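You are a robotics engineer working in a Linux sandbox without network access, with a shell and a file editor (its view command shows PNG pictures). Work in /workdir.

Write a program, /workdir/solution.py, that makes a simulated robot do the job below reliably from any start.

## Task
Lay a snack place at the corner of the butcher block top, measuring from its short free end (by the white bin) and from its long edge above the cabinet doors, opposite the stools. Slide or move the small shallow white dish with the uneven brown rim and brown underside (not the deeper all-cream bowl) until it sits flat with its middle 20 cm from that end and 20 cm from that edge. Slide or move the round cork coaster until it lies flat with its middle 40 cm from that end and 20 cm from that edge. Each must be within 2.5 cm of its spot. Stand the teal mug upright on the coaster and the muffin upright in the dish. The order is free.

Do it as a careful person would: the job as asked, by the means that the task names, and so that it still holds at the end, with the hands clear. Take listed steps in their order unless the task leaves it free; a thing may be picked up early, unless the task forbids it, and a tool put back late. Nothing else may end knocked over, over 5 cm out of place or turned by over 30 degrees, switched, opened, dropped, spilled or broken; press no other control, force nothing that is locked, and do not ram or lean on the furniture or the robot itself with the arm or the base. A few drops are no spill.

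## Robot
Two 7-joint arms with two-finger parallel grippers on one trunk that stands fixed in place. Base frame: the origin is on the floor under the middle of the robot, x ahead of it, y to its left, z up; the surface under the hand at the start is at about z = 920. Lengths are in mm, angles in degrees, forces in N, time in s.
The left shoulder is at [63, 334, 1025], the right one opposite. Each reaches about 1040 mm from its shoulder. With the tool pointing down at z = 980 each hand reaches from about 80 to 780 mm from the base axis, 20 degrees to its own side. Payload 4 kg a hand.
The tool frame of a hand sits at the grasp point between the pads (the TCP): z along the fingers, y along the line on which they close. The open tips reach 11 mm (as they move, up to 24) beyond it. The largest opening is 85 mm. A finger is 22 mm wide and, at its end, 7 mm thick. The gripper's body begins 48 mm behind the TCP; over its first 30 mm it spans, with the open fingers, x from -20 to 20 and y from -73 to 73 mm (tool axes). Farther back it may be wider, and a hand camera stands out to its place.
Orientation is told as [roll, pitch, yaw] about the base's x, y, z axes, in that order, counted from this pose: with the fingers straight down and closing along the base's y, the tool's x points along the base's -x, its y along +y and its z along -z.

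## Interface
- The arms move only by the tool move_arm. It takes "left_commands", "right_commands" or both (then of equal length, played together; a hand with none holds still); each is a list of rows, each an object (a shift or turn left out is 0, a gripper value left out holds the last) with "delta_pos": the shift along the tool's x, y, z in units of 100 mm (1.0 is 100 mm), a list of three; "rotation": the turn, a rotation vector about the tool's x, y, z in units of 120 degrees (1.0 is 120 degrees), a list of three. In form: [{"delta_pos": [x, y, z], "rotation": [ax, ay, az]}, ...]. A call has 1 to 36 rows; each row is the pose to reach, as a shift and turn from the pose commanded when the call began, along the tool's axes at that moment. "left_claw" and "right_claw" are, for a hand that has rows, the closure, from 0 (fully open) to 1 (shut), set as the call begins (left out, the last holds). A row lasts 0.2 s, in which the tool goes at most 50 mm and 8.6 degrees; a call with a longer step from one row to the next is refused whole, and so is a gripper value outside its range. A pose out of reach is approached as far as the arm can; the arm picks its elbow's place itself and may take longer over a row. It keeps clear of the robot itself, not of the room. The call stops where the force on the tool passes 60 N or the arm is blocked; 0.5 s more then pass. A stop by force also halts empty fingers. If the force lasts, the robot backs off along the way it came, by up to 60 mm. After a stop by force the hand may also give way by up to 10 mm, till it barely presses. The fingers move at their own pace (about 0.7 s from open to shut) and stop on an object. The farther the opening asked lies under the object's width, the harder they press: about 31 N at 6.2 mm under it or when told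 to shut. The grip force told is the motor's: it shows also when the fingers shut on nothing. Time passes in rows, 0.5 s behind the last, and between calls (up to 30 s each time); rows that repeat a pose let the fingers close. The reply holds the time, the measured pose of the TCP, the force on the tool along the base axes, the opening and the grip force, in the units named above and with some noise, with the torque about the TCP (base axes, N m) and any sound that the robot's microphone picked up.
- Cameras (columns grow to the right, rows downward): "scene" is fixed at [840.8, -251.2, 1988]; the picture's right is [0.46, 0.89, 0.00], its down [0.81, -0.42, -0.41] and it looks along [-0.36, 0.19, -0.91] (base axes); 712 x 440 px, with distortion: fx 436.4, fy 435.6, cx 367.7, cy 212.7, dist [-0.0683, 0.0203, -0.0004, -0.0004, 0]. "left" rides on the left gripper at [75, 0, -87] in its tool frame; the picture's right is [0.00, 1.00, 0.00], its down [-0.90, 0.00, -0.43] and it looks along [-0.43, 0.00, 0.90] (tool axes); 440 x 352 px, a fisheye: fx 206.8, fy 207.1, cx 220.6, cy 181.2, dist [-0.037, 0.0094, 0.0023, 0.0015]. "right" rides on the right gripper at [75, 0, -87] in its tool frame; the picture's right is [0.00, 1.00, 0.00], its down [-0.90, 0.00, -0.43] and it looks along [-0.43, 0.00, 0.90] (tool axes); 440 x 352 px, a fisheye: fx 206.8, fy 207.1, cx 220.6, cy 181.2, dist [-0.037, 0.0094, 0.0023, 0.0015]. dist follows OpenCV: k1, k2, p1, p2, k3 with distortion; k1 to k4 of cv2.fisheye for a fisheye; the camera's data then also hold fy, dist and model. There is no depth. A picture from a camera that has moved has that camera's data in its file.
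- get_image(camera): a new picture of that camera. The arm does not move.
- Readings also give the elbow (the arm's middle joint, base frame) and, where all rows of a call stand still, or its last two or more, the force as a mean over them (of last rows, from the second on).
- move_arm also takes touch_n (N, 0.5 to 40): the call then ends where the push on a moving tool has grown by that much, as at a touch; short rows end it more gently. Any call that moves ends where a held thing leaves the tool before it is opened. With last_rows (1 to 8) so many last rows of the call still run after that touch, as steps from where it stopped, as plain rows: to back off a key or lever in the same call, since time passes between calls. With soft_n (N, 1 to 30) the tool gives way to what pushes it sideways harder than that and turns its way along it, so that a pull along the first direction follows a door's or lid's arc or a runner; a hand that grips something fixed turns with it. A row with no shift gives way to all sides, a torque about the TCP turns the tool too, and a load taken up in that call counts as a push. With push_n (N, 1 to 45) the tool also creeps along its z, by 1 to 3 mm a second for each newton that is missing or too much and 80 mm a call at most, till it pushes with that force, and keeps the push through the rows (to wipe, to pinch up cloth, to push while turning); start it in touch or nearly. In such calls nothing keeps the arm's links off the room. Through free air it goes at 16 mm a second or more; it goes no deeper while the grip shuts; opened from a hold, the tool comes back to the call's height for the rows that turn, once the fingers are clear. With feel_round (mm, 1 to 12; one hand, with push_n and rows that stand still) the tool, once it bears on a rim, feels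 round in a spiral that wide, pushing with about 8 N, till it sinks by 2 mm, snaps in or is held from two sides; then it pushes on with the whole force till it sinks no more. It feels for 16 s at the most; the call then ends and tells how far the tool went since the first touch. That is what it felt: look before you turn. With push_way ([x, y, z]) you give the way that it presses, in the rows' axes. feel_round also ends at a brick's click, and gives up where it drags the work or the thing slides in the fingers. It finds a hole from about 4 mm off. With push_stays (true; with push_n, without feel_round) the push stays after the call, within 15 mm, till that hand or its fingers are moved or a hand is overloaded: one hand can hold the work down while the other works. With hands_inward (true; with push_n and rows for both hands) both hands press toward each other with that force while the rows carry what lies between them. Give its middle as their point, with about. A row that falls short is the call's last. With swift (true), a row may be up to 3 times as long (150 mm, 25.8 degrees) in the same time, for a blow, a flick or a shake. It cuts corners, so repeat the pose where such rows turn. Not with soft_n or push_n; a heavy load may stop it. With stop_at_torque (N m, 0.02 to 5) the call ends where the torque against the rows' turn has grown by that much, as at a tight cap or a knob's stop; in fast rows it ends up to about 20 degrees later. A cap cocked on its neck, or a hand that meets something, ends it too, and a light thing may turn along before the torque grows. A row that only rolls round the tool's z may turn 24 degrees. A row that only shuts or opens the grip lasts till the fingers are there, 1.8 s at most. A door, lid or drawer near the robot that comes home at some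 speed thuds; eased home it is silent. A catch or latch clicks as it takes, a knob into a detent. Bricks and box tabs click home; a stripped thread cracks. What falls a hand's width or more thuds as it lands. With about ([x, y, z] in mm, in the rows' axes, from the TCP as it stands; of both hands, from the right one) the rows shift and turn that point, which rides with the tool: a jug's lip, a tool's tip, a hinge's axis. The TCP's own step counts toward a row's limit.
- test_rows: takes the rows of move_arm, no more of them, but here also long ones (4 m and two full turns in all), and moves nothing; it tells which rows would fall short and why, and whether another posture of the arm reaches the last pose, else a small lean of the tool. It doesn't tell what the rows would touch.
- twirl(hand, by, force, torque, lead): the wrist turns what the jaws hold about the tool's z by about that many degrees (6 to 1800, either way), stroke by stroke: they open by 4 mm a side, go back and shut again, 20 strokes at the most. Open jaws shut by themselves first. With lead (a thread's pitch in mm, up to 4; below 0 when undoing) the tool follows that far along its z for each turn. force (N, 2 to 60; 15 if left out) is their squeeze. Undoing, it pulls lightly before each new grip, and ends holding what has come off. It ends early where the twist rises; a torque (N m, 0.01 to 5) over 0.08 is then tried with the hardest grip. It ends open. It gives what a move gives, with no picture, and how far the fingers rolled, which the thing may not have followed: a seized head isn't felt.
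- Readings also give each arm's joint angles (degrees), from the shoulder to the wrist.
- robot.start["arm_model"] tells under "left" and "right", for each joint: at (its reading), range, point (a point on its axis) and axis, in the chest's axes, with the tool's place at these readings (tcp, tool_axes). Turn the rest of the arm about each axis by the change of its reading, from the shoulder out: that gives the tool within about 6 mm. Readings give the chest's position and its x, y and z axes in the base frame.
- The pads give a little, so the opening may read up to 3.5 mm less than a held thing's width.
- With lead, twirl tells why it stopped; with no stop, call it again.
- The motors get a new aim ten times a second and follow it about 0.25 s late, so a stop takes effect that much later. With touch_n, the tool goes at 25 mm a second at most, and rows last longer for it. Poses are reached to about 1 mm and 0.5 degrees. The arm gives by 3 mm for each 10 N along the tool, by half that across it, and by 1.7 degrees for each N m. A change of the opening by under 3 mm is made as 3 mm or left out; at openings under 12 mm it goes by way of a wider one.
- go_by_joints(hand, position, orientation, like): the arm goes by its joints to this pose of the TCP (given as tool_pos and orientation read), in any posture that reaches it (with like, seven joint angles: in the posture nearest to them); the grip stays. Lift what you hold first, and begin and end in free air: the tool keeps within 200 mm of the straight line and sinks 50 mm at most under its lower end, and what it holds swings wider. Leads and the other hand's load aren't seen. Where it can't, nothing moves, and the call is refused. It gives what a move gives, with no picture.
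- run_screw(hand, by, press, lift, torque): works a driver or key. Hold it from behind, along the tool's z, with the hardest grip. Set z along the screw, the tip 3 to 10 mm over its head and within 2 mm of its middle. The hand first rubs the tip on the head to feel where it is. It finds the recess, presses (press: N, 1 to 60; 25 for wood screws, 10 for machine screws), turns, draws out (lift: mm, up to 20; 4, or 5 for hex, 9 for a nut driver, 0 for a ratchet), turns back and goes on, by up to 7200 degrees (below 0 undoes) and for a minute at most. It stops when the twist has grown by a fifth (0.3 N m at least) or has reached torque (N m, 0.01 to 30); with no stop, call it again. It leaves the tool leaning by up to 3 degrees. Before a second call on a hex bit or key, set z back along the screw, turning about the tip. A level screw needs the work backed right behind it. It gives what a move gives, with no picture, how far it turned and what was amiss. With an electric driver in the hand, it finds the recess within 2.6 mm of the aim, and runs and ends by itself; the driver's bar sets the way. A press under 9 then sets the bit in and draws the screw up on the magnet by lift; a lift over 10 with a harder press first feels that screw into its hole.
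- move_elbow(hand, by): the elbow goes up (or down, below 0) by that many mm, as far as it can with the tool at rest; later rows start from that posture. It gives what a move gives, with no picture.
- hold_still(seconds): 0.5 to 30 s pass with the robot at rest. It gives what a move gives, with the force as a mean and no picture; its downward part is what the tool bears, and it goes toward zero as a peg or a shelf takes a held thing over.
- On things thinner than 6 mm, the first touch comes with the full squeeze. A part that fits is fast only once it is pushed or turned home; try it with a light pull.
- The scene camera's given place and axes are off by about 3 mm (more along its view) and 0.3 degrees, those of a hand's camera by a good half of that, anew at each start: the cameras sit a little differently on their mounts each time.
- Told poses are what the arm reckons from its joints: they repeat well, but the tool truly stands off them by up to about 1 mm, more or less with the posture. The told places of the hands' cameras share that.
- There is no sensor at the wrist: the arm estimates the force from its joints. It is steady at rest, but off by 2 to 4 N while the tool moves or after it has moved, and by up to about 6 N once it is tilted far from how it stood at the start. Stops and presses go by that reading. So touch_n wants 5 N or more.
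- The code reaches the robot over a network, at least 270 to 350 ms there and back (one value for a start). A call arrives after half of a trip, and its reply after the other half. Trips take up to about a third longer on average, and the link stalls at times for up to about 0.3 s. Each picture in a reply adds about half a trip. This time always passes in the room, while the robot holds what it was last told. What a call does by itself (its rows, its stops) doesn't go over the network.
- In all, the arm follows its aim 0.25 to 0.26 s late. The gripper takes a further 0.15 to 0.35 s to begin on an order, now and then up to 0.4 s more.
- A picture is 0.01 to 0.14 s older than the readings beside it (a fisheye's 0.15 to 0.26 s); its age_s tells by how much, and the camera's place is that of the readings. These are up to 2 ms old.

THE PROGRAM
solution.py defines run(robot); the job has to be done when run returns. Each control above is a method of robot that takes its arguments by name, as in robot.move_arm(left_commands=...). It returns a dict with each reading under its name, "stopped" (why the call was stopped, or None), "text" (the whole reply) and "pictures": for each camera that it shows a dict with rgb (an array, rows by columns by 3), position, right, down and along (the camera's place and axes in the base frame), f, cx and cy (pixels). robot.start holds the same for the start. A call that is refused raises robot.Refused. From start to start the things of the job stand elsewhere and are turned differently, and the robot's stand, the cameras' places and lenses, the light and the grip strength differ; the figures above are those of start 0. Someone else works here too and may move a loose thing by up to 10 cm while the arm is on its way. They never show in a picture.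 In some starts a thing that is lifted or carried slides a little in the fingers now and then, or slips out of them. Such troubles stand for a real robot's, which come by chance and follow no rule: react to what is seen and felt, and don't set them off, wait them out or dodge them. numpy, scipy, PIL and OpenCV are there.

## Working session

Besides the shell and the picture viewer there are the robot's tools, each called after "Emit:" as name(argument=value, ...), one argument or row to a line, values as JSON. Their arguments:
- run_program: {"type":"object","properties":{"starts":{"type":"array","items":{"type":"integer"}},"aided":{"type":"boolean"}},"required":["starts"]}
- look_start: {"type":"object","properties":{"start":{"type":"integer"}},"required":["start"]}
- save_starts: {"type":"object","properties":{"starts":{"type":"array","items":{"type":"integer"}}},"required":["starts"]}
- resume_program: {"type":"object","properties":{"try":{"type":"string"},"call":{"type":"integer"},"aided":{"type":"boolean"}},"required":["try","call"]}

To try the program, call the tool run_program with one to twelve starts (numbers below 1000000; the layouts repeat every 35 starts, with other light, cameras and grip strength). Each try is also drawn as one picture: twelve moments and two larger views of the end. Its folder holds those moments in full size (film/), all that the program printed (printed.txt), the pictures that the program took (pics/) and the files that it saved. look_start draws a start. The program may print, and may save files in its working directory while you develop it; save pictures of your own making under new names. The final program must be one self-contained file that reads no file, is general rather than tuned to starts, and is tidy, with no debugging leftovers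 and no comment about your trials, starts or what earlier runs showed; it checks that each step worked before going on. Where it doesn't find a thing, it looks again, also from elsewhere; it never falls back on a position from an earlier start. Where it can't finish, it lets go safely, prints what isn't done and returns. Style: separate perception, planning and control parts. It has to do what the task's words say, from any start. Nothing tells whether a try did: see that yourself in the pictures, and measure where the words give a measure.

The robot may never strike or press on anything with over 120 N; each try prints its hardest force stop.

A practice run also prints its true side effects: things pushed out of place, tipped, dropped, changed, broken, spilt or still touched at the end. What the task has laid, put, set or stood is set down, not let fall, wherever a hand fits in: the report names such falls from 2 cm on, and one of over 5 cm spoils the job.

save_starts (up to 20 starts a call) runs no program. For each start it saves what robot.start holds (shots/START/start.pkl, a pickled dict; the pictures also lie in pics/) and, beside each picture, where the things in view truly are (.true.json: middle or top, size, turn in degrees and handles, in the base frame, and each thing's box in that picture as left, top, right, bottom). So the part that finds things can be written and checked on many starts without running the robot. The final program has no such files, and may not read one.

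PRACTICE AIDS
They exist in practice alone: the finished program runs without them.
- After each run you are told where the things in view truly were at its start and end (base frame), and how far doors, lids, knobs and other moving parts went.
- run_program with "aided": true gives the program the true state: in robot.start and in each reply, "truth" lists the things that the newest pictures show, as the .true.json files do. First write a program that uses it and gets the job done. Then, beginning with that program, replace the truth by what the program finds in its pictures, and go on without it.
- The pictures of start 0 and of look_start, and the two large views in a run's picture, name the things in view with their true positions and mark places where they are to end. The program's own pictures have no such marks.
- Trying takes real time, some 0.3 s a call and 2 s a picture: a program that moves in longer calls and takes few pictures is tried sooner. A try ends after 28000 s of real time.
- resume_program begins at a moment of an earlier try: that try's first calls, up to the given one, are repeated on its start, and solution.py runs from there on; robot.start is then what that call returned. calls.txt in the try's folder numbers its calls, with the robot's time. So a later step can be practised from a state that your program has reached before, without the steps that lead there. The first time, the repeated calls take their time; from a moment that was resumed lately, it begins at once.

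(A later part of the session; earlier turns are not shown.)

```bash
cd /workdir && cat src/c_plan.py src/d_ctrl.py
```

```text
# ======================================================================================
# Planning
# ======================================================================================
# A pose is an array [x, y, z, lean x, lean y, yaw]: the TCP, the way in which the fingers
# lean from straight down (its length in degrees), and the turn about the fingers.

SHOULDERS = {"left": np.array([63.0, 334.0, 1025.0]), "right": np.array([63.0, -334.0, 1025.0])}
WRIST_TO_TCP = 309.5
WRIST_REACH = 714.0
INNER_REACH = 195.0
TRAVEL_HEIGHT = 160.0
CLUTTER_HEIGHT = 60.0
FINGERS_DOWN = np.diag([-1.0, 1.0, -1.0])
CARRY_LIFT = {"dish": 0.0, "coaster": 0.0, "muffin": 12.0, "mug": 18.0}
RIM_LIFT = {"dish": 0.0, "coaster": 0.0, "muffin": 50.0, "mug": 18.0}


def tool_axes(poses):
    """The tool's axes, as columns, for one pose or many."""
    flat = np.radians(np.reshape(poses, (-1, 6)))
    zero = np.zeros(len(flat))
    lean = Rotation.from_rotvec(np.stack([flat[:, 4], -flat[:, 3], zero], -1))
    yaw = Rotation.from_rotvec(np.stack([zero, zero, flat[:, 5]], -1))
    return ((lean * yaw).as_matrix() @ FINGERS_DOWN).reshape(*np.shape(poses)[:-1], 3, 3)


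def within_reach(hand, poses):
    offset = poses[..., :3] - SHOULDERS[hand]
    wrist = offset - WRIST_TO_TCP * tool_axes(poses)[..., 2]
    return (np.linalg.norm(wrist, axis=-1) < WRIST_REACH) & (distance(offset[..., :2], 0) > INNER_REACH)


@dataclass(frozen=True)
class Grip:
    """How a hand stands to a thing.  It turns with the arm, so it holds at any place."""
    hand: str
    height: float
    lean: float = 0.0
    skew: float = 0.0   # of the lean, from straight away from the shoulder
    roll: float = 180.0  # at 180 the fingers close across the lean, with the camera ahead
    ahead: float = 0.0  # of the TCP from the thing's middle, along the lean
    aside: float = 0.0  # and to the left of that
    opening: float = 85.0

    def heading(self, xy):
        return bearing(xy - SHOULDERS[self.hand][:2]) + self.skew

    def pose(self, xy, lift=0.0, back=0.0):
        """The pose with the thing at xy and lifted, drawn back along the fingers."""
        heading, lean = self.heading(xy), np.radians(self.lean)
        place = xy + (self.ahead - back * np.sin(lean)) * unit(heading) + self.aside * unit(heading + 90)
        return np.concatenate([at_height(place, self.height + lift + back * np.cos(lean)),
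                               self.lean * unit(heading), (heading + self.roll)[..., None]], -1)

    def hover(self, xy, floor=0.0):
        """The pose drawn back to the height at which the hand travels."""
        return self.pose(xy, floor, (TRAVEL_HEIGHT - self.height - floor) / np.cos(np.radians(self.lean)))

    def parts(self):
        """The hand as discs across its axis: x, y, z in the tool's frame, and radius."""
        half = self.opening / 2
        finger = np.array([[0, half + 4, 15, 12], [0, half + 10, -20, 15],
                           [0, half + 10, -48, 22], [0, 48, -70, 24]])
        body = [[0, 0, -48, 25], [0, 0, -85, 45], [0, 0, -150, 50], [75, 0, -80, 28]]
        return np.vstack([finger, finger * [1, -1, 1, 1], body])


def grips_for(name, thing):
    """The ways to take a thing, each with a cost for how awkward it is."""
    for hand in SHOULDERS:
        if name == "dish":
            for lean, skew, roll in itertools.product((22, 30), (0, -25, 25, -50, 50), (90, 270)):
                yield Grip(hand, 40, lean, skew, roll, ahead=-62, opening=38), lean - 22 + abs(skew) / 40
        elif name == "coaster":
            for lean, skew in itertools.product((0, 10, 20, 30), (0, -45, 45, -90, 90)):
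                yield Grip(hand, 30, lean, skew, opening=34), lean / 8 + abs(skew) / 60
        elif name == "muffin":
            for lean, skew in itertools.product(range(12, 61, 6), (0, -20, 20, -40, 40)):
                ahead, down = 8 * unit(90 - lean)
                yield (Grip(hand, SHAPES[name].ring_height - down, lean, skew, ahead=ahead),
                       (lean / 20) ** 2 + abs(skew) / 40)
        else:
            for lean, skew, side in itertools.product((0, 8, 16, 22), range(-90, 91, 30), (-1, 1)):
                grip = Grip(hand, 78, lean, skew, aside=35 * side, opening=34)
                pinch = grip.heading(thing.xy) + 90 * side
                if thing.handle is not None and abs(wrapped(pinch - thing.handle)) > 55:
                    yield grip, (lean / 10) ** 2 + abs(skew) / 60


def look_pose(xy, height, back=220.0):
    """A hand, and its pose, for a look from above at something of a height at xy."""
    hand = min(SHOULDERS, key=lambda side: distance(xy, SHOULDERS[side][:2]))
    shoulder = SHOULDERS[hand][:2]
    way, span = unit(bearing(xy - shoulder)), max(distance(xy, shoulder), INNER_REACH + 25)
    for short, lean in itertools.product((0, 100, 200, 400), (14, 8, 2, 20, 26, 32, 38, 44, 50)):
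        pose = Grip(hand, height, lean).pose(shoulder + (span - short) * way, back=back)
        if within_reach(hand, pose):
            return hand, pose
    raise Setback("a place to be looked at is out of reach")


def park_pose(hand):
    """Beside the trunk, where the arm hides nothing from the scene camera."""
    place = SHOULDERS[hand][:2] + 300 * unit(63 * np.sign(SHOULDERS[hand][1]))
    return Grip(hand, 300).pose(place)


def discs_of(name, thing):
    """A thing as upright cylinders: middle, radius, height of the top."""
    shape = SHAPES[name]
    top = thing.floor + shape.height
    if name != "mug":
        return [(thing.xy, shape.radius, top)]
    if thing.handle is None:
        return [(thing.xy, HANDLE_REACH, top)]
    return [(thing.xy, shape.radius, top), (thing.xy + (HANDLE_REACH - 18) * unit(thing.handle), 18, top)]


class Room:
    """The free space on the top: what the clutter and the given things leave."""

    def __init__(self, top, grid, clutter, things):
        self.top, self.grid = top, grid
        self.to_clutter = np.full(grid.shape, 1e3)
        if clutter.any():
            self.to_clutter = ndimage.distance_transform_edt(~clutter) * grid.step
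        self.discs = [disc for name, thing in things.items() for disc in discs_of(name, thing)]

    def gap(self, xy, radius, bottom):
        """The gap to the nearest obstacle of a cylinder whose foot is at the height `bottom`."""
        spans = [(self.to_clutter[self.grid.cell(xy)], CLUTTER_HEIGHT)]
        spans += [(distance(xy, middle) - size, top) for middle, size, top in self.discs]
        return np.min([np.where(bottom > top, np.hypot(np.maximum(span - radius, 0), 2 * (bottom - top)),
                                span - radius) for span, top in spans], axis=0)

    def crowding(self, name, thing, grip, xy):
        """A cost for how tight it is for the thing and the hand that holds it, at places xy."""
        lift = CARRY_LIFT[name]
        gaps = [self.top.inset(xy) - SHAPES[name].radius]
        turn = grip.heading(xy) - grip.heading(thing.xy)
        for middle, radius, _ in discs_of(name, thing):
            arm = distance(middle, thing.xy) * unit(bearing(middle - thing.xy) + turn)
            gaps.append(self.gap(xy + arm, radius, lift))
        poses = grip.pose(xy, thing.floor)
        axes = tool_axes(poses)
        for *centre, radius in grip.parts():
            point = poses[..., :3] + axes @ centre
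            bottom = point[..., 2] - TOP_Z - radius * np.sin(np.radians(grip.lean))
            gaps.append(self.gap(point[..., :2], radius, bottom))
        gaps = np.array(gaps)
        return (4 * ramp(gaps, 45, 0) ** 2 + 60 * ramp(gaps, 6, -24)).sum(0)


def find_route(name, thing, grip, goal, room):
    """The best smooth curve on which to take a thing to its goal, and its cost."""
    grid = Grid(np.minimum(thing.xy, goal) - 260, np.maximum(thing.xy, goal) + 260, 8.0)
    toll = 1 + room.crowding(name, thing, grip, grid.xy)
    toll += 1e3 * ~within_reach(grip.hand, grip.pose(grid.xy, CARRY_LIFT[name]))
    ways = unit(bearing(goal - thing.xy) + np.arange(0.0, 360.0, 15.0))
    lengths = np.array([distance(goal, thing.xy) / 3, 60.0, 170.0, 330.0])
    pulls = (lengths[:, None, None] * ways).reshape(-1, 2)
    t = np.linspace(0.0, 1.0, 48)[:, None]
    curves = ((1 - t) ** 3 * thing.xy + 3 * (1 - t) ** 2 * t * (thing.xy + pulls[:, None, None])
              + 3 * (1 - t) * t ** 2 * (goal - pulls[None, :, None]) + t ** 3 * goal).reshape(-1, len(t), 2)
    costs = (distance(curves[:, 1:], curves[:, :-1]) * toll[grid.cell(curves[:, 1:])]).sum(1)
    return curves[costs.argmin()], costs.min()


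def choose_grip(name, thing, goal, room, failed):
    """The grip that best takes a thing to its goal; those like a failed one cost more."""
    ends, ranked = np.array([thing.xy, goal]), []
    for grip, cost in grips_for(name, thing):
        poses = np.array([grip.hover(ends), grip.pose(ends), grip.pose(ends, RIM_LIFT[name])])
        if within_reach(grip.hand, poses).all():
            cost += room.crowding(name, thing, grip, ends).sum()
            cost += sum(3 * ramp(abs(wrapped(grip.heading(thing.xy) - way)), 40, 0) for way in failed)
            ranked.append((cost, grip))
    if not ranked:
        return None
    ranked = sorted(ranked, key=lambda entry: entry[0])[:6]
    return min(ranked, key=lambda entry: entry[0] + find_route(name, thing, entry[1], goal, room)[1] / 100)[1]


def free_place(name, near, room):
    """A place close to `near` where the named thing is out of the way of both spots."""
    places = Grid.around(near, 300.0, 10.0).xy.reshape(-1, 2)
    radius = HANDLE_REACH if name == "mug" else SHAPES[name].radius
    gaps = [room.gap(places, radius, 0.0), room.top.inset(places) - radius]
    gaps += [distance(places, room.top.place(*spot)) - SHAPES[base].radius - radius
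             for base, spot in SPOTS.items()]
    return places[(distance(places, near) + 2e3 * ramp(np.min(gaps, axis=0), 70, -30)).argmin()]


def unmet_goals(top, things):
    """The things that aren't yet where they belong, in the order in which they are seen to."""
    unmet = []
    for load, base in BASE_OF.items():
        loaded = load in things and things[load].floor > 0
        if base not in things or distance(things[base].xy, top.place(*SPOTS[base])) > (17 if loaded else 10):
            unmet.append(base)
        slack = {"muffin": 22, "mug": 13}[load]
        if not (loaded and base in things and distance(things[load].xy, things[base].xy) < slack):
            unmet.append(load)
    return unmet


def in_the_way(base, spot, things):
    """A thing that rests on the base or stands on its spot, if there is one."""
    for name, thing in things.items():
        on_it = BASE_OF.get(name) == base and thing.floor > 0
        on_spot = any(distance(middle, spot) < radius + SHAPES[base].radius + 5
                      for middle, radius, _ in discs_of(name, thing))
        if name != base and (on_it or on_spot):
            return name
    return None


# ======================================================================================
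# Control
# ======================================================================================

FULL_OPENING = 85.0
MAX_ROWS = 36


def paced(poses, step):
    """Rows along a chain of poses that start and end gently and stay within `step` mm."""
    changes = np.diff(poses, axis=0)
    turns = distance(changes[:, 3:5], 0) + np.abs(changes[:, 5])
    efforts = np.maximum(distance(changes[:, :3], 0) / step, turns / 7.5) + 1e-6
    along = np.concatenate([[0.0], efforts.cumsum()])
    t = np.linspace(0.0, 1.0, int(np.ceil(1.4 * along[-1])) + 1)[1:]
    marks = (t - 0.06 * np.sin(2 * np.pi * t)) * along[-1]
    return np.stack([np.interp(marks, along, column) for column in poses.T], -1)


def swing(hand, start, end):
    """Poses from start to end round the shoulder, never nearer to it than the ends are."""
    shoulder = SHOULDERS[hand][:2]
    t = np.linspace(0.0, 1.0, 30)
    ends = np.array([start, end])
    azimuths = bearing(ends[:, :2] - shoulder)
    leans = (ends[:, 3] + 1j * ends[:, 4]) * np.exp(-1j * np.radians(azimuths))
    azimuth, span, z, lean, yaw = (a + (b - a) * t for a, b in (
        azimuths, distance(ends[:, :2], shoulder), ends[:, 2], leans, ends[:, 5]))
    lean = lean * np.exp(1j * np.radians(azimuth))
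    return np.column_stack([shoulder + span[:, None] * unit(azimuth), z, lean.real, lean.imag, yaw])


class Arms:
    """Moves the hands by poses in the base frame; only one is ever out over the top."""

    def __init__(self, robot):
        self.robot, self.reading = robot, robot.start
        self.aims = {hand: self.measured(hand) for hand in SHOULDERS}

    def measured(self, hand):
        position = np.asarray(self.reading[f"{hand}_tool_pos"], float)
        turn = Rotation.from_euler("xyz", self.reading[f"{hand}_orientation"], degrees=True)
        fingers = turn.apply([0.0, 0.0, -1.0])
        lean = np.degrees(np.arccos(np.clip(-fingers[2], -1, 1))) * unit(bearing(fingers))
        upright = Rotation.from_rotvec([-lean[1], lean[0], 0.0], degrees=True) * turn
        azimuth = bearing(position - SHOULDERS[hand])
        yaw = azimuth + (bearing(upright.apply([1.0, 0.0, 0.0])) - azimuth) % 360
        return np.array([*position, *lean, yaw])

    def pose(self, hand):
        """Where the hand is, turned as it was last told unless it plainly is otherwise."""
        pose = self.measured(hand)
        if np.abs(pose[3:] - self.aims[hand][3:]).max() < 1.2:
            pose[3:] = self.aims[hand][3:]
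        return pose

    def width(self, hand):
        return self.reading[f"{hand}_width"]

    def squeeze(self, hand):
        return self.reading[f"{hand}_finger_force"]

    def view(self, camera):
        picture = self.robot.get_image(camera=camera)["pictures"][camera]
        return View(picture, self.width(camera) if camera in SHOULDERS else None)

    def play(self, hand, poses, opening=None, **options):
        """Run through poses, one a row; returns why it stopped early, or None."""
        if opening is not None:
            options[f"{hand}_claw"] = float(np.clip(1 - opening / FULL_OPENING, 0, 1))
        for batch in np.array_split(poses, -(-len(poses) // MAX_ROWS)):
            start = self.pose(hand)
            axes = tool_axes(start)
            shifts = (batch[:, :3] - start[:3]) @ axes / 100
            turns = Rotation.from_matrix(axes.T @ tool_axes(batch)).as_rotvec(degrees=True) / 120
            rows = [{"delta_pos": shift.tolist(), "rotation": turn.tolist()}
                    for shift, turn in zip(shifts, turns)]
            try:
                self.reading = self.robot.move_arm(**{f"{hand}_commands": rows}, **options)
            except self.robot.Refused as refusal:
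                raise Setback(f"a move was refused: {refusal}") from refusal
            self.aims[hand] = batch[-1]
            if self.reading["stopped"]:
                self.aims[hand] = batch[distance(batch[:, :3], self.measured(hand)[:3]).argmin()]
                return self.reading["stopped"]
        return None

    def follow(self, hand, poses, step, **options):
        """Go through a pose or a chain of them; returns why it stopped early, or None."""
        return self.play(hand, paced(np.vstack([self.pose(hand), poses]), step), **options)

    def go(self, hand, poses, step, **options):
        """As follow, but the hand has to get there."""
        stopped = self.follow(hand, poses, step, **options)
        if stopped or distance(self.measured(hand)[:3], np.reshape(poses, (-1, 6))[-1, :3]) > 10:
            raise Setback(f"the {hand} hand didn't get where it was sent: {stopped or 'it fell short'}")

    def stay(self, hand, rows=1, **options):
        """Keep the pose while the fingers move or a push builds up."""
        return self.play(hand, np.tile(self.pose(hand), (rows, 1)), **options)

    def withdraw(self, hand):
        """Draw the hand back along its fingers to the height at which it travels."""
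        pose = self.pose(hand)
        fingers, rise = tool_axes(pose)[:, 2], TOP_Z + TRAVEL_HEIGHT - pose[2]
        if rise > 10:
            pose[:3] += fingers * rise / min(fingers[2], -0.4)
            self.go(hand, pose, 25)

    def fly(self, hand, pose, opening=FULL_OPENING):
        self.withdraw(hand)
        self.go(hand, swing(hand, self.pose(hand), pose), 46, opening=opening)

    def park(self, hands=tuple(SHOULDERS)):
        for hand in hands:
            if distance(self.measured(hand)[:3], park_pose(hand)[:3]) > 10:
                self.fly(hand, park_pose(hand))

    def travel(self, hand, pose, opening=FULL_OPENING):
        """Bring one hand, above everything on the top, to a pose; the other is parked first."""
        self.park([other for other in SHOULDERS if other != hand])
        self.fly(hand, pose, opening)
```

```bash
cd /workdir && cat src/e_job.py dev/wrap.py dev/build.sh
```

```text
# ======================================================================================
# The job
# ======================================================================================

MAX_ROUNDS = 20
LAST_LOOK = {"dish": 60.0, "muffin": 60.0, "coaster": 35.0, "mug": 55.0}  # short of the grip
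WAITING_DISTANCE = 145.0
MUFFIN_SQUEEZE = 10.5
GOAL_WORDS = {"dish": "the dish on its spot", "muffin": "the muffin upright in the dish",
              "coaster": "the coaster on its spot", "mug": "the mug upright on the coaster"}


class Lookout:
    """Keeps track of where the top and the things are, and points the cameras to find out."""

    def __init__(self, arms):
        self.arms = arms
        self.top = self.grid = self.clutter = None
        self.things = {}

    def look_at(self, xy, height, **options):
        hand, pose = look_pose(xy, height, **options)
        self.arms.travel(hand, pose)
        return self.arms.view(hand)

    def find_top(self, scene):
        """Measure the corner from close by, trying along the edge if it isn't where it seemed."""
        shoulder = SHOULDERS["left"][:2]
        rough, _ = fit_top(scene, shoulder + [200, 50], 350.0, 5.0)
        guesses = [rough.corner] + [shoulder + [200, left] for left in (100, 300, -100)]
        for guess in guesses:
            for _ in range(3):
                view = self.look_at(Top(guess, 0.0).place(150, 130), 0.0, back=260.0)
                top, shown = fit_top(view, guess, 160.0, 2.0)
                if shown < 120:
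                    break
                if distance(top.corner, guess) < 40:
                    return top
                guess = top.corner
        raise Setback("the corner of the top wasn't found")

    def locate(self, name, guesses):
        """Find a thing with a hand's camera: at the guesses, or else anywhere on the top."""
        sweep = [self.top.place(end, edge) for edge in (170, 470) for end in (200, 480, 760, 1040)]
        for guess in [*guesses, *sweep]:
            thing = sight(name, self.look_at(guess, SHAPES[name].ring_height), guess, 220, self.things)
            if thing:
                near = thing.xy
                if distance(near, guess) > 50:
                    self.look_at(near, SHAPES[name].ring_height)
                thing = sight(name, self.arms.view(look_pose(near if distance(near, guess) > 50 else guess, 0)[0]), near, 30, self.things)
            if thing:
                self.things[name] = thing
                return
        self.things.pop(name, None)

    def covered(self, name):
        """Whether this is the coaster with the mug on it."""
        return name == "coaster" and name in self.things and getattr(self.things.get("mug"), "floor", 0) > 0

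    def survey(self):
        """Look over the whole top, and closely at each thing that isn't where it was known to be."""
        self.arms.park()
        scene = self.arms.view("scene")
        self.top = self.top or self.find_top(scene)
        corners = np.array([self.top.place(end, edge) for end in (-80, 1250) for edge in (-80, 800)])
        grid = Grid(corners.min(0), corners.max(0), 2.0)
        for name in SHAPES:
            found = candidates(name, scene, grid, self.top.inset(grid.xy) > 0)
            known = [self.things[name].xy] if name in self.things else []
            if self.covered(name):
                unchanged = not any(score > 0.65 and distance(xy, known[0]) > 25 for score, xy in found)
            else:
                unchanged = any(score > 0.3 and distance(xy, old) < 25 for score, xy in found[:2] for old in known)
            if not unchanged:
                self.locate(name, [xy for score, xy in found[:2] if score > 0.5] + known
                            + [xy for score, xy in found[:2] if score <= 0.5])
        self.settle()
        self.grid = Grid(corners.min(0), corners.max(0), 4.0)
        self.clutter = clutter_in(scene, self.grid, self.top, self.things)

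    def settle(self):
        """Work out anew which things stand on their bases."""
        for name, thing in self.things.items():
            self.things[name] = replace(thing, floor=floor_under(name, thing.xy, self.things))

    def inspect(self):
        """Measure every thing again from close by."""
        for name in list(self.things):
            if not self.covered(name):
                self.locate(name, [self.things[name].xy])
        self.settle()

    def confirm(self, name, view):
        """Refine a thing's place from a view; it has to be about where it was."""
        old = self.things[name]
        new = sight(name, view, old.xy, 16, self.things)
        if new is None:
            del self.things[name]
            raise Setback(f"the {name} is no longer where it was seen")
        self.things[name] = replace(new, handle=old.handle)
        return self.things[name]

    def room(self, *leave_out):
        things = {name: thing for name, thing in self.things.items() if name not in leave_out}
        return Room(self.top, self.grid, self.clutter, things)


class Move:
    """Takes one thing to a goal with one grip."""

    def __init__(self, arms, lookout, name, goal, grip, room):
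        self.arms, self.lookout = arms, lookout
        self.name, self.goal, self.grip, self.room = name, goal, grip, room
        self.hand, self.thing = grip.hand, lookout.things[name]
        self.in_hand = None

    def run(self):
        self.arms.travel(self.hand, self.grip.hover(self.thing.xy, self.thing.floor), self.grip.opening)
        try:
            self.close_in()
            route, _ = find_route(self.name, self.thing, self.grip, self.goal, self.room)
            {"dish": self.slide, "coaster": self.drag}.get(self.name, self.carry)(route)
        finally:
            self.arms.stay(self.hand, opening=self.grip.opening)
            self.arms.withdraw(self.hand)

    def close_in(self):
        """Look at the thing from the hover and again from just short of the grip."""
        self.thing = self.lookout.confirm(self.name, self.arms.view(self.hand))
        self.arms.go(self.hand, self.grip.pose(self.thing.xy, self.thing.floor, LAST_LOOK[self.name]), 20)
        self.thing = self.lookout.confirm(self.name, self.arms.view(self.hand))
        self.arms.go(self.hand, self.grip.pose(self.thing.xy, self.thing.floor, LAST_LOOK[self.name] - 8), 20)

    def reach_in(self):
        pose = self.grip.pose(self.thing.xy, self.thing.floor)
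        self.arms.follow(self.hand, pose, 10, touch_n=8)
        if distance(self.arms.measured(self.hand)[:3], pose[:3]) > 6:
            raise Setback(f"the fingers met something on their way to the {self.name}")

    def pinch(self):
        """Shut the fingers on a wall of the thing."""
        self.reach_in()
        self.arms.stay(self.hand, opening=0.0)
        if not self.holds():
            raise Setback(f"the fingers didn't get the {self.name}'s wall")

    def cradle(self):
        """Close on the muffin just enough to bear it."""
        self.reach_in()
        if sight(self.name, self.arms.view(self.hand), self.thing.xy, 14, self.lookout.things) is None:
            raise Setback("the muffin isn't between the fingers")
        width = np.ptp(self.thing.outline @ unit(self.grip.heading(self.thing.xy) + 90))
        self.arms.stay(self.hand, opening=np.clip(width - MUFFIN_SQUEEZE, 61.0, 67.0))
        if self.arms.squeeze(self.hand) < 2.5:
            self.arms.stay(self.hand, opening=self.arms.width(self.hand) - 3.5)
        if not self.holds():
            raise Setback("the fingers didn't get the muffin")
        self.in_hand = self.arms.view(self.hand)

    def holds(self):
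        if self.name == "muffin":
            return self.arms.squeeze(self.hand) > 0.9
        return 2.5 < self.arms.width(self.hand) < 14

    def check_hold(self, view):
        if not self.holds():
            raise Setback(f"the {self.name} slipped out of the fingers")
        if self.in_hand:
            top = at_height(self.thing.xy, self.thing.floor + SHAPES[self.name].height - 5)
            if shift_in_hand(self.in_hand, view, top) > 5:
                raise Setback(f"the {self.name} shifted in the fingers")

    def level_route(self, route):
        """Poses along the route at the height at which the hand now is."""
        poses = self.grip.pose(route[1:])
        poses[:, 2] = self.arms.measured(self.hand)[2]
        return poses

    def slide(self, route):
        self.pinch()
        self.arms.go(self.hand, self.level_route(route), 22)

    def drag(self, route):
        """Press the fingertips on the coaster and draw it along."""
        down = tool_axes(self.grip.pose(self.thing.xy)).T @ [0.0, 0.0, -1.0]
        push = {"push_n": 10, "push_way": down.tolist()}
        self.arms.go(self.hand, self.grip.pose(self.thing.xy, 12.0), 10)
        if not self.arms.follow(self.hand, self.grip.pose(self.thing.xy, -5.0), 3, touch_n=6):
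            raise Setback("the fingertips didn't meet the coaster")
        self.arms.stay(self.hand, 6, **push)
        self.arms.go(self.hand, self.level_route(route), 18, **push)

    def carry(self, route):
        """Carry the thing low over the top, and rise only to clear the rim of its base."""
        name, grip, hand = self.name, self.grip, self.hand
        floor = floor_under(name, self.goal, self.lookout.things)
        self.cradle() if name == "muffin" else self.pinch()
        lift = CARRY_LIFT[name] + self.thing.floor
        place = self.thing.xy
        try:
            self.arms.go(hand, grip.pose(place, lift), 6)
            self.check_hold(self.arms.view(hand))
            if floor > self.thing.floor:
                near = np.flatnonzero(distance(route, self.goal) < WAITING_DISTANCE)[0]
                if near > 1:
                    self.arms.go(hand, grip.pose(route[1:near], lift), 26)
                    place = route[near - 1]
                view = self.arms.view(hand)
                self.check_hold(view)
                route = np.linspace(place, self.find_base(view), 8)
            if floor != self.thing.floor:
                lift = RIM_LIFT[name]
                self.arms.go(hand, grip.pose(place, lift), 14)
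            self.arms.go(hand, grip.pose(route[1:], lift), 26)
        except Setback:
            if self.holds():
                self.set_down(self.arms.pose(hand), 0.0 if lift != CARRY_LIFT[name] + floor else self.thing.floor)
            raise
        self.set_down(grip.pose(route[-1]), floor)

    def find_base(self, view):
        """Where the base is now: by the carrying hand's view, or else by the scene camera's."""
        base = BASE_OF[self.name]
        others = {name: thing for name, thing in self.lookout.things.items() if name != self.name}
        if sight(base, view, self.goal, 15, others) or sight(base, self.arms.view("scene"), self.goal, 25, others):
            return self.goal
        if sight(base, view, self.goal, 130, others):
            raise Setback(f"the {base} is no longer where it was seen")
        return self.goal

    def set_down(self, pose, floor):
        """Lower the held thing onto what lies at the height `floor`."""
        pose = np.array([*pose[:2], TOP_Z + self.grip.height + floor, *pose[3:]])
        if self.name == "muffin":
            self.arms.follow(self.hand, [pose + [0, 0, 10, 0, 0, 0]], 14)
            self.arms.follow(self.hand, pose, 4, touch_n=8)
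        else:
            self.arms.follow(self.hand, pose - [0, 0, 12, 0, 0, 0], 2.5, touch_n=5)


class Job:
    def __init__(self, robot):
        self.arms = Arms(robot)
        self.lookout = Lookout(self.arms)
        self.failed_ways = {name: [] for name in SHAPES}

    def unmet(self):
        top = self.lookout.top
        return unmet_goals(top, self.lookout.things) if top else list(SHAPES)

    def run(self):
        """Look, see to the next thing that is out of place, and so on till all is checked."""
        checked = False
        for _ in range(MAX_ROUNDS):
            try:
                self.lookout.survey()
                if self.advance():
                    checked = False
                elif checked:
                    return
                else:
                    self.lookout.inspect()
                    checked = True
            except Setback as setback:
                print(f"Starting over: {setback}.")
                checked = False

    def advance(self):
        """Make the next move; False if there is none that can be made."""
        things, top = self.lookout.things, self.lookout.top
        unmet = self.unmet()
        for name in unmet:
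            if name not in things or BASE_OF.get(name) in unmet:
                continue
            goal = things[BASE_OF[name]].xy if name in BASE_OF else top.place(*SPOTS[name])
            blocker = in_the_way(name, goal, things) if name in SPOTS else None
            if blocker:
                name, goal = blocker, free_place(blocker, things[blocker].xy, self.lookout.room(blocker))
            if self.move(name, goal):
                return True
        return False

    def move(self, name, goal):
        """Move a thing to a goal, or toward it if no one grip reaches both places."""
        thing = self.lookout.things[name]
        base = BASE_OF.get(name)
        on_base = thing.floor > 0 or floor_under(name, goal, self.lookout.things) > 0
        room = self.lookout.room(name, base if on_base else None)
        grip = choose_grip(name, thing, goal, room, self.failed_ways[name])
        if grip is None:
            room = self.lookout.room(name)
            goal = free_place(name, (thing.xy + goal) / 2, room)
            grip = choose_grip(name, thing, goal, room, self.failed_ways[name])
        if grip is None:
            return False
        move = Move(self.arms, self.lookout, name, goal, grip, room)
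        try:
            move.run()
        except Setback:
            if move.in_hand:
                self.failed_ways[name].append(grip.heading(thing.xy))
            self.lookout.things.pop(name, None)
            raise
        self.lookout.locate(name, [goal])
        return True


def run(robot):
    job = Job(robot)
    job.run()
    try:
        job.arms.park()
    except Setback as setback:
        print(f"The hands aren't parked: {setback}.")
    unmet = job.unmet()
    print("Not done: " + "; ".join(GOAL_WORDS[name] for name in unmet) + "." if unmet
          else "The snack place is laid.")


# ---- practice logging only
import pickle as _pk
_run=run
def run(robot):
    np.set_printoptions(precision=1,suppress=True,linewidth=200)
    L=open('log.txt','w'); truth={}; snaps=[]; last={'t':0}
    def log(*a): L.write(' '.join(map(str,a))+'\n'); L.flush()
    TN=dict(dish='game dish',coaster='coaster',mug='mug',muffin='muffin')
    def note(r):
        t=r.get('truth')
        for th in ((t['things'] if isinstance(t,dict) else t) if t else []): truth[th['name']]=th
    def txy(n):
        if TN[n] not in truth: return np.zeros(2)
        t=truth[TN[n]]; c=np.array(t['centre'][:2]); return c-19.5*unit(t['yaw']) if n=='mug' else c
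    note(robot.start)
    class P:
        start=robot.start; Refused=robot.Refused; n=0
        def move_arm(s,**k):
            r=robot.move_arm(**k); note(r); s.n+=1; h='left' if 'left_commands' in k else 'right'
            cur=last.get('name'); t=truth.get(TN.get(cur),None)
            log(f"  #{s.n} t={r['time_s']} {h} rows={len(k[h+'_commands'])}",{a:(round(b,2) if isinstance(b,float) else b) for a,b in k.items() if 'commands' not in a and a!='push_way'},r[h+'_tool_pos'],'F',r[h+'_wrist_force'],'w',r[h+'_width'],r[h+'_finger_force'],(f"| {cur} {txy(cur)} z{t['centre'][2]} tilt{t['tilt']} yaw{t['yaw']}" if t else ''),('STOP '+r['stopped'][:75]) if r['stopped'] else '')
            last['w']=r[h+'_width']; return r
        def get_image(s,camera):
            r=robot.get_image(camera=camera); note(r); s.n+=1
            snaps.append(dict(tag=f"#{s.n} {last.get('name')}",cam=camera,pic=r['pictures'][camera],truth=dict(truth),opening=last.get('w'))); log(f'  #{s.n} picture',camera,len(snaps)-1); return r
    g=globals()
    def wrap(n,f):
        o=g[n]
        def w(*a,**k): r=o(*a,**k); f(r,*a,**k); return r
        g[n]=w
    wrap('candidates',lambda r,n,v,*a,**k: log('cand',n,[(round(float(s),2),(xy-txy(n)).round().tolist()) for s,xy in r[:3]]))
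    wrap('sight',lambda r,n,*a: r and log('sight',n,r.xy,'err',r.xy-txy(n),'floor',r.floor,'handle',r.handle))
    wrap('fit_top',lambda r,*a: log('top',r))
    wrap('shift_in_hand',lambda r,*a: log('SHIFT',round(r,1)))
    def gr(r,n,th,goal,*a): last['name']=n; log('GRIP',n,th.xy,goal,r)
    wrap('choose_grip',gr)
    oc=Move.cradle
    def cr(s): log('WIDTH',round(np.ptp(s.thing.outline@unit(s.grip.heading(s.thing.xy)+90)),1),'relyaw',round(wrapped(truth.get('muffin',{'yaw':0})['yaw']-s.grip.heading(s.thing.xy)))); oc(s)
    Move.cradle=cr
    import builtins
    g['print']=lambda *a:(log('PRINT',*a),builtins.print(*[str(x)[:110] for x in a]))
    try: _run(P())
    finally: _pk.dump(snaps,open('snaps.pkl','wb'))
cd /workdir; cat src/a_head.py src/b_perc.py src/c_plan.py src/d_ctrl.py src/e_job.py > solution.py; cp solution.py dev/sol.py
[ "$1" = dev ] && cat dev/wrap.py >> solution.py
python -m py_compile solution.py && wc -l solution.py
```

```bash
cd /workdir && ls runs/011_start1 && grep -n -E "GRIP|WIDTH|SHIFT|STOP|PRINT" runs/011_start1/log.txt | cut -c1-260 | head -80
```

```text
calls.txt
film
film.png
log.txt
pics
printed.txt
snaps.pkl
solution.py
43:GRIP dish [499.5  81.5] [472.5 259.5] Grip(hand='left', height=40, lean=22, skew=0, roll=90, ahead=-62, aside=0.0, opening=38)
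73:GRIP muffin [ 818.8 -309.3] [479.5 258.5] Grip(hand='right', height=np.float64(40.69163633885919), lean=24, skew=0, roll=180.0, ahead=np.float64(3.2538931446064017), aside=0.0, opening=85.0)
83:WIDTH 75.7 relyaw 98
90:  #47 t=109.8 right rows=3 {} [821.1, -309.2, 969.9] F [0.5, -0.7, -1.4] w 66.5 1.2 | muffin [ 816. -310.] z958.0 tilt2 yaw102.0 STOP stopped in row 3 (right hand): the held thing left the tool; the commanded 
92:  #49 t=112.8 right rows=4 {'touch_n': 8} [821.2, -309.1, 965.0] F [0.5, -1.1, 2.0] w 64.2 17.8 | muffin [ 816. -310.] z958.0 tilt0 yaw102.0 STOP stopped in row 4 (right hand): the force on the tool changed by as much as 
95:PRINT Starting over: the right hand didn't get where it was sent: stopped in row 3 (right hand): the held thing left the tool; the commanded pose is now the measured one.
109:GRIP muffin [ 820.7 -310.6] [479.5 258.5] Grip(hand='right', height=np.float64(41.07179676972449), lean=30, skew=40, roll=180.0, ahead=np.float64(4.000000000000001), aside=0.0, opening=85.0)
119:WIDTH 75.7 relyaw 60
126:  #66 t=144.9 right rows=3 {} [823.1, -306.1, 962.5] F [0.1, -2.0, -0.4] w 65.7 1.9 | muffin [ 817. -308.] z960.0 tilt6 yaw103.0 STOP stopped in row 1 (right hand): the held thing left the tool; the commanded 
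131:PRINT Starting over: the right hand didn't get where it was sent: stopped in row 1 (right hand): the held thing left the tool; the commanded pose is now the measured one.
145:GRIP muffin [ 829.5 -301.8] [479.5 258.5] Grip(hand='right', height=np.float64(40.69163633885919), lean=24, skew=-20, roll=180.0, ahead=np.float64(3.2538931446064017), aside=0.0, opening=85.0)
155:WIDTH 72.6 relyaw 121
162:  #85 t=179.2 right rows=3 {} [833.5, -302.2, 969.9] F [0.3, -0.6, -2.7] w 66.9 11.6 | muffin [ 827. -302.] z958.0 tilt0 yaw104.0 STOP stopped in row 3 (right hand): the held thing left the tool; the commanded 
167:PRINT Starting over: the right hand didn't get where it was sent: stopped in row 3 (right hand): the held thing left the tool; the commanded pose is now the measured one.
181:GRIP muffin [ 831.7 -302.4] [479.5 258.5] Grip(hand='right', height=np.float64(40.69163633885919), lean=24, skew=20, roll=180.0, ahead=np.float64(3.2538931446064017), aside=0.0, opening=85.0)
191:WIDTH 73.2 relyaw 82
200:SHIFT 0.1
206:PRINT Starting over: the right hand didn't get where it was sent: it fell short.
220:GRIP muffin [637.2  33.8] [479.5 258.5] Grip(hand='left', height=np.float64(40.174819194129554), lean=12, skew=-40, roll=180.0, ahead=np.float64(1.6632935265420756), aside=0.0, opening=85.0)
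230:WIDTH 74.9 relyaw -157
239:SHIFT inf
241:  #128 t=256.7 left rows=4 {'touch_n': 8} [634.5, 33.6, 960.2] F [1.7, -0.4, 1.1] w 66.1 0.1 | muffin [640.   7.] z960.0 tilt9 yaw131.0 STOP stopped in row 4 (left hand): the held thing left the tool; the commanded p
244:PRINT Starting over: the muffin shifted in the fingers.
258:GRIP muffin [644.4  11. ] [479.5 258.5] Grip(hand='left', height=np.float64(40.174819194129554), lean=12, skew=-20, roll=180.0, ahead=np.float64(1.6632935265420756), aside=0.0, opening=85.0)
268:WIDTH 72.6 relyaw 180
277:SHIFT 0.6
280:SHIFT 0.9
304:GRIP coaster [ 662.5 -249.5] [472.5  59.5] Grip(hand='right', height=30, lean=0, skew=0, roll=180.0, ahead=0.0, aside=0.0, opening=34)
315:  #167 t=326.6 right rows=8 {'touch_n': 6} [662.8, -249.3, 949.9] F [0.4, -1.6, 0.7] w 34.6 0.5 | coaster [ 660. -250.] z923.0 tilt0 yaw90.0 STOP stopped in row 8 (right hand): the force on the tool changed by as much as 
320:PRINT Starting over: the right hand didn't get where it was sent: it fell short.
322:PRINT Starting over: the right hand didn't get where it was sent: it fell short.
324:PRINT Starting over: the right hand didn't get where it was sent: it fell short.
326:PRINT Starting over: the right hand didn't get where it was sent: it fell short.
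328:PRINT Starting over: the right hand didn't get where it was sent: it fell short.
330:PRINT Starting over: the right hand didn't get where it was sent: it fell short.
332:PRINT Starting over: the right hand didn't get where it was sent: it fell short.
334:PRINT Starting over: the right hand didn't get where it was sent: it fell short.
336:PRINT Starting over: the right hand didn't get where it was sent: it fell short.
338:PRINT Starting over: the right hand didn't get where it was sent: it fell short.
341:PRINT Starting over: the right hand didn't get where it was sent: it fell short.
348:PRINT Starting over: the right hand didn't get where it was sent: it fell short.
350:PRINT Starting over: the right hand didn't get where it was sent: it fell short.
352:PRINT Not done: the coaster on its spot; the mug upright on the coaster.
```

```bash
cd /workdir && grep -n -E "GRIP|WIDTH|SHIFT|STOP|PRINT" runs/011_start8/log.txt | cut -c1-260 | head -80; echo; grep -n -E "GRIP|WIDTH|SHIFT|STOP|PRINT" runs/011_start5/log.txt | cut -c1-260 | head -60
```

```text
43:GRIP dish [534.1 337.4] [371.3 360.6] Grip(hand='left', height=40, lean=22, skew=0, roll=90, ahead=-62, aside=0.0, opening=38)
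72:GRIP muffin [734.7  55.1] [376.3 363.6] Grip(hand='left', height=np.float64(40.39154786963877), lean=18, skew=0, roll=180.0, ahead=np.float64(2.4721359549995796), aside=0.0, opening=85.0)
82:WIDTH 73.4 relyaw 0
88:PRINT Starting over: the muffin isn't between the fingers.
102:GRIP muffin [734.7  55.2] [376.3 363.6] Grip(hand='left', height=np.float64(40.39154786963877), lean=18, skew=0, roll=180.0, ahead=np.float64(2.4721359549995796), aside=0.0, opening=85.0)
112:WIDTH 73.4 relyaw 0
118:PRINT Starting over: the muffin isn't between the fingers.
132:GRIP muffin [734.9  55. ] [376.3 363.6] Grip(hand='left', height=np.float64(40.39154786963877), lean=18, skew=0, roll=180.0, ahead=np.float64(2.4721359549995796), aside=0.0, opening=85.0)
142:WIDTH 73.3 relyaw 0
148:PRINT Starting over: the muffin isn't between the fingers.
162:GRIP muffin [734.8  55. ] [376.3 363.6] Grip(hand='left', height=np.float64(40.39154786963877), lean=18, skew=0, roll=180.0, ahead=np.float64(2.4721359549995796), aside=0.0, opening=85.0)
172:WIDTH 73.7 relyaw 0
181:SHIFT 0.3
182:  #90 t=198.7 left rows=18 {} [492.3, 265.0, 972.0] F [3.6, 0.6, 0.8] w 63.6 2.8 | muffin [515. 260.] z964.0 tilt23 yaw6.0 STOP stopped in row 18 (left hand): the held thing left the tool; the commanded 
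187:PRINT Starting over: the left hand didn't get where it was sent: stopped in row 18 (left hand): the held thing left the tool; the commanded pose is now the measured one.
201:GRIP muffin [530.  252.5] [376.3 363.6] Grip(hand='left', height=np.float64(40.174819194129554), lean=12, skew=40, roll=180.0, ahead=np.float64(1.6632935265420756), aside=0.0, opening=85.0)
211:WIDTH 77.4 relyaw -24
218:  #109 t=231.0 left rows=3 {} [530.4, 252.5, 970.2] F [-0.7, 1.8, 2.2] w 74.5 20.7 | muffin [530. 252.] z958.0 tilt0 yaw9.0 STOP stopped in row 3 (left hand): the held thing left the tool; the commanded p
223:PRINT Starting over: the left hand didn't get where it was sent: stopped in row 3 (left hand): the held thing left the tool; the commanded pose is now the measured one.
237:GRIP muffin [532.4 252.5] [376.3 363.6] Grip(hand='right', height=np.float64(40.69163633885919), lean=24, skew=20, roll=180.0, ahead=np.float64(3.2538931446064017), aside=0.0, opening=85.0)
248:WIDTH 74.3 relyaw -61
255:  #129 t=272.3 right rows=3 {} [530.8, 253.7, 964.1] F [0.2, -1.1, -0.5] w 71.1 15.4 | muffin [529. 253.] z958.0 tilt0 yaw9.0 STOP stopped in row 2 (right hand): the held thing left the tool; the commanded 
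256:  #130 t=273.9 right rows=1 {} [530.8, 253.4, 971.5] F [0.5, -1.2, -1.3] w 64.7 1.9 | muffin [528. 251.] z958.0 tilt0 yaw9.0 STOP stopped in row 1 (right hand): the held thing left the tool; the commanded 
257:  #131 t=275.9 right rows=4 {'touch_n': 8} [530.9, 253.7, 965.5] F [0.4, -1.9, 0.3] w 61.3 0.0 | muffin [528. 250.] z958.0 tilt0 yaw9.0 STOP stopped in row 4 (right hand): the force on the tool changed by as much as 
260:PRINT Starting over: the right hand didn't get where it was sent: stopped in row 2 (right hand): the held thing left the tool; the commanded pose is now the measured one.
274:GRIP muffin [529.8 251.6] [376.3 363.6] Grip(hand='left', height=np.float64(40.174819194129554), lean=12, skew=-40, roll=180.0, ahead=np.float64(1.6632935265420756), aside=0.0, opening=85.0)
284:WIDTH 69.1 relyaw 59
290:PRINT Starting over: the muffin isn't between the fingers.
304:GRIP muffin [529.8 251.4] [376.3 363.6] Grip(hand='left', height=np.float64(40.174819194129554), lean=12, skew=-40, roll=180.0, ahead=np.float64(1.6632935265420756), aside=0.0, opening=85.0)
314:WIDTH 69.0 relyaw 59
320:PRINT Starting over: the muffin isn't between the fingers.
334:GRIP muffin [530.  251.2] [376.3 363.6] Grip(hand='left', height=np.float64(40.174819194129554), lean=12, skew=-40, roll=180.0, ahead=np.float64(1.6632935265420756), aside=0.0, opening=85.0)
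344:WIDTH 69.3 relyaw 59
350:PRINT Starting over: the muffin isn't between the fingers.
364:GRIP muffin [529.7 251.5] [376.3 363.6] Grip(hand='left', height=np.float64(40.174819194129554), lean=12, skew=-40, roll=180.0, ahead=np.float64(1.6632935265420756), aside=0.0, opening=85.0)
374:WIDTH 69.1 relyaw 59
380:PRINT Starting over: the muffin isn't between the fingers.
394:GRIP muffin [529.8 251.5] [376.3 363.6] Grip(hand='left', height=np.float64(40.174819194129554), lean=12, skew=-40, roll=180.0, ahead=np.float64(1.6632935265420756), aside=0.0, opening=85.0)
404:WIDTH 69.7 relyaw 59
410:PRINT Starting over: the muffin isn't between the fingers.
424:GRIP muffin [529.6 251.3] [376.3 363.6] Grip(hand='left', height=np.float64(40.174819194129554), lean=12, skew=-40, roll=180.0, ahead=np.float64(1.6632935265420756), aside=0.0, opening=85.0)
434:WIDTH 70.0 relyaw 59
440:PRINT Starting over: the muffin isn't between the fingers.
454:GRIP muffin [529.6 251.5] [376.3 363.6] Grip(hand='left', height=np.float64(40.174819194129554), lean=12, skew=-40, roll=180.0, ahead=np.float64(1.6632935265420756), aside=0.0, opening=85.0)
464:WIDTH 69.1 relyaw 59
470:PRINT Starting over: the muffin isn't between the fingers.
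484:GRIP muffin [529.8 251.2] [376.3 363.6] Grip(hand='left', height=np.float64(40.174819194129554), lean=12, skew=-40, roll=180.0, ahead=np.float64(1.6632935265420756), aside=0.0, opening=85.0)
494:WIDTH 69.2 relyaw 59
500:PRINT Starting over: the muffin isn't between the fingers.
514:GRIP muffin [529.8 251.3] [376.3 363.6] Grip(hand='left', height=np.float64(40.174819194129554), lean=12, skew=-40, roll=180.0, ahead=np.float64(1.6632935265420756), aside=0.0, opening=85.0)
524:WIDTH 69.3 relyaw 59
530:PRINT Starting over: the muffin isn't between the fingers.
544:GRIP muffin [529.9 251.4] [376.3 363.6] Grip(hand='left', height=np.float64(40.174819194129554), lean=12, skew=-40, roll=180.0, ahead=np.float64(1.6632935265420756), aside=0.0, opening=85.0)
554:WIDTH 69.1 relyaw 59
560:PRINT Starting over: the muffin isn't between the fingers.
574:GRIP muffin [529.7 251.3] [376.3 363.6] Grip(hand='left', height=np.float64(40.174819194129554), lean=12, skew=-40, roll=180.0, ahead=np.float64(1.6632935265420756), aside=0.0, opening=85.0)
584:WIDTH 69.6 relyaw 59
590:PRINT Starting over: the muffin isn't between the fingers.
604:GRIP muffin [529.6 251.4] [376.3 363.6] Grip(hand='left', height=np.float64(40.174819194129554), lean=12, skew=-40, roll=180.0, ahead=np.float64(1.6632935265420756), aside=0.0, opening=85.0)
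614:WIDTH 68.9 relyaw 59
620:PRINT Starting over: the muffin isn't between the fingers.
634:GRIP muffin [529.7 251.3] [376.3 363.6] Grip(hand='left', height=np.float64(40.174819194129554), lean=12, skew=-40, roll=180.0, ahead=np.float64(1.6632935265420756), aside=0.0, opening=85.0)
644:WIDTH 70.5 relyaw 59
650:PRINT Starting over: the muffin isn't between the fingers.
652:PRINT Not done: the muffin upright in the dish; the coaster on its spot; the mug upright on the coaster.

42:GRIP dish [649.8 144.5] [473.  206.7] Grip(hand='left', height=40, lean=22, skew=0, roll=90, ahead=-62, aside=0.0, opening=38)
72:GRIP muffin [ 782.5 -315.4] [479.  203.7] Grip(hand='right', height=np.float64(40.39154786963877), lean=18, skew=0, roll=180.0, ahead=np.float64(2.4721359549995796), aside=0.0, opening=85.0)
82:WIDTH 72.4 relyaw 27
89:  #46 t=104.7 right rows=3 {} [785.2, -315.8, 971.7] F [1.5, 0.1, -1.5] w 62.3 1.3 | muffin [ 776. -312.] z963.0 tilt22 yaw25.0 STOP stopped in row 3 (right hand): the held thing left the tool; the commanded 
94:PRINT Starting over: the right hand didn't get where it was sent: stopped in row 3 (right hand): the held thing left the tool; the commanded pose is now the measured one.
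108:GRIP muffin [ 761.8 -312.6] [479.  203.7] Grip(hand='right', height=np.float64(40.39154786963877), lean=18, skew=-40, roll=180.0, ahead=np.float64(2.4721359549995796), aside=0.0, opening=85.0)
118:WIDTH 73.4 relyaw 56
127:SHIFT 3.8
130:SHIFT inf
135:PRINT Starting over: the muffin shifted in the fingers.
149:GRIP muffin [562.7  67.8] [479.  203.7] Grip(hand='right', height=np.float64(40.174819194129554), lean=12, skew=0, roll=180.0, ahead=np.float64(1.6632935265420756), aside=0.0, opening=85.0)
160:WIDTH 72.4 relyaw 15
169:SHIFT inf
171:  #91 t=193.8 right rows=4 {'touch_n': 8} [563.6, 69.0, 963.8] F [0.7, 0.2, 2.0] w 63.3 4.0 | muffin [556.  65.] z963.0 tilt19 yaw56.0 STOP stopped in row 3 (right hand): the held thing left the tool; the commanded 
174:PRINT Starting over: the muffin shifted in the fingers.
188:GRIP muffin [548.5  52.7] [479.  203.7] Grip(hand='right', height=np.float64(40.174819194129554), lean=12, skew=40, roll=180.0, ahead=np.float64(1.6632935265420756), aside=0.0, opening=85.0)
199:WIDTH 77.2 relyaw -23
208:SHIFT 0.4
211:SHIFT 0.4
234:GRIP coaster [ 659.8 -300.5] [471.2   6.7] Grip(hand='right', height=30, lean=0, skew=45, roll=180.0, ahead=0.0, aside=0.0, opening=34)
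245:  #131 t=283.4 right rows=9 {'touch_n': 6} [660.1, -299.2, 949.8] F [0.9, 0.5, -0.1] w 33.9 0.3 | coaster [ 660. -300.] z923.0 tilt0 yaw90.0 STOP stopped in row 9 (right hand): the force on the tool changed by as much as 
264:GRIP mug [ 479.8 -287.5] [478.2   1.7] Grip(hand='right', height=78, lean=0, skew=0, roll=180.0, ahead=0.0, aside=-35, opening=34)
284:  #155 t=338.6 right rows=13 {'touch_n': 5} [500.3, -25.8, 1007.0] F [1.2, 1.7, -3.5] w 6.3 39.2 | mug [478.8   2.3] z975.0 tilt1 yaw131.0 STOP stopped in row 8 (right hand): the force on the tool changed by as much as 
328:PRINT The snack place is laid.
```

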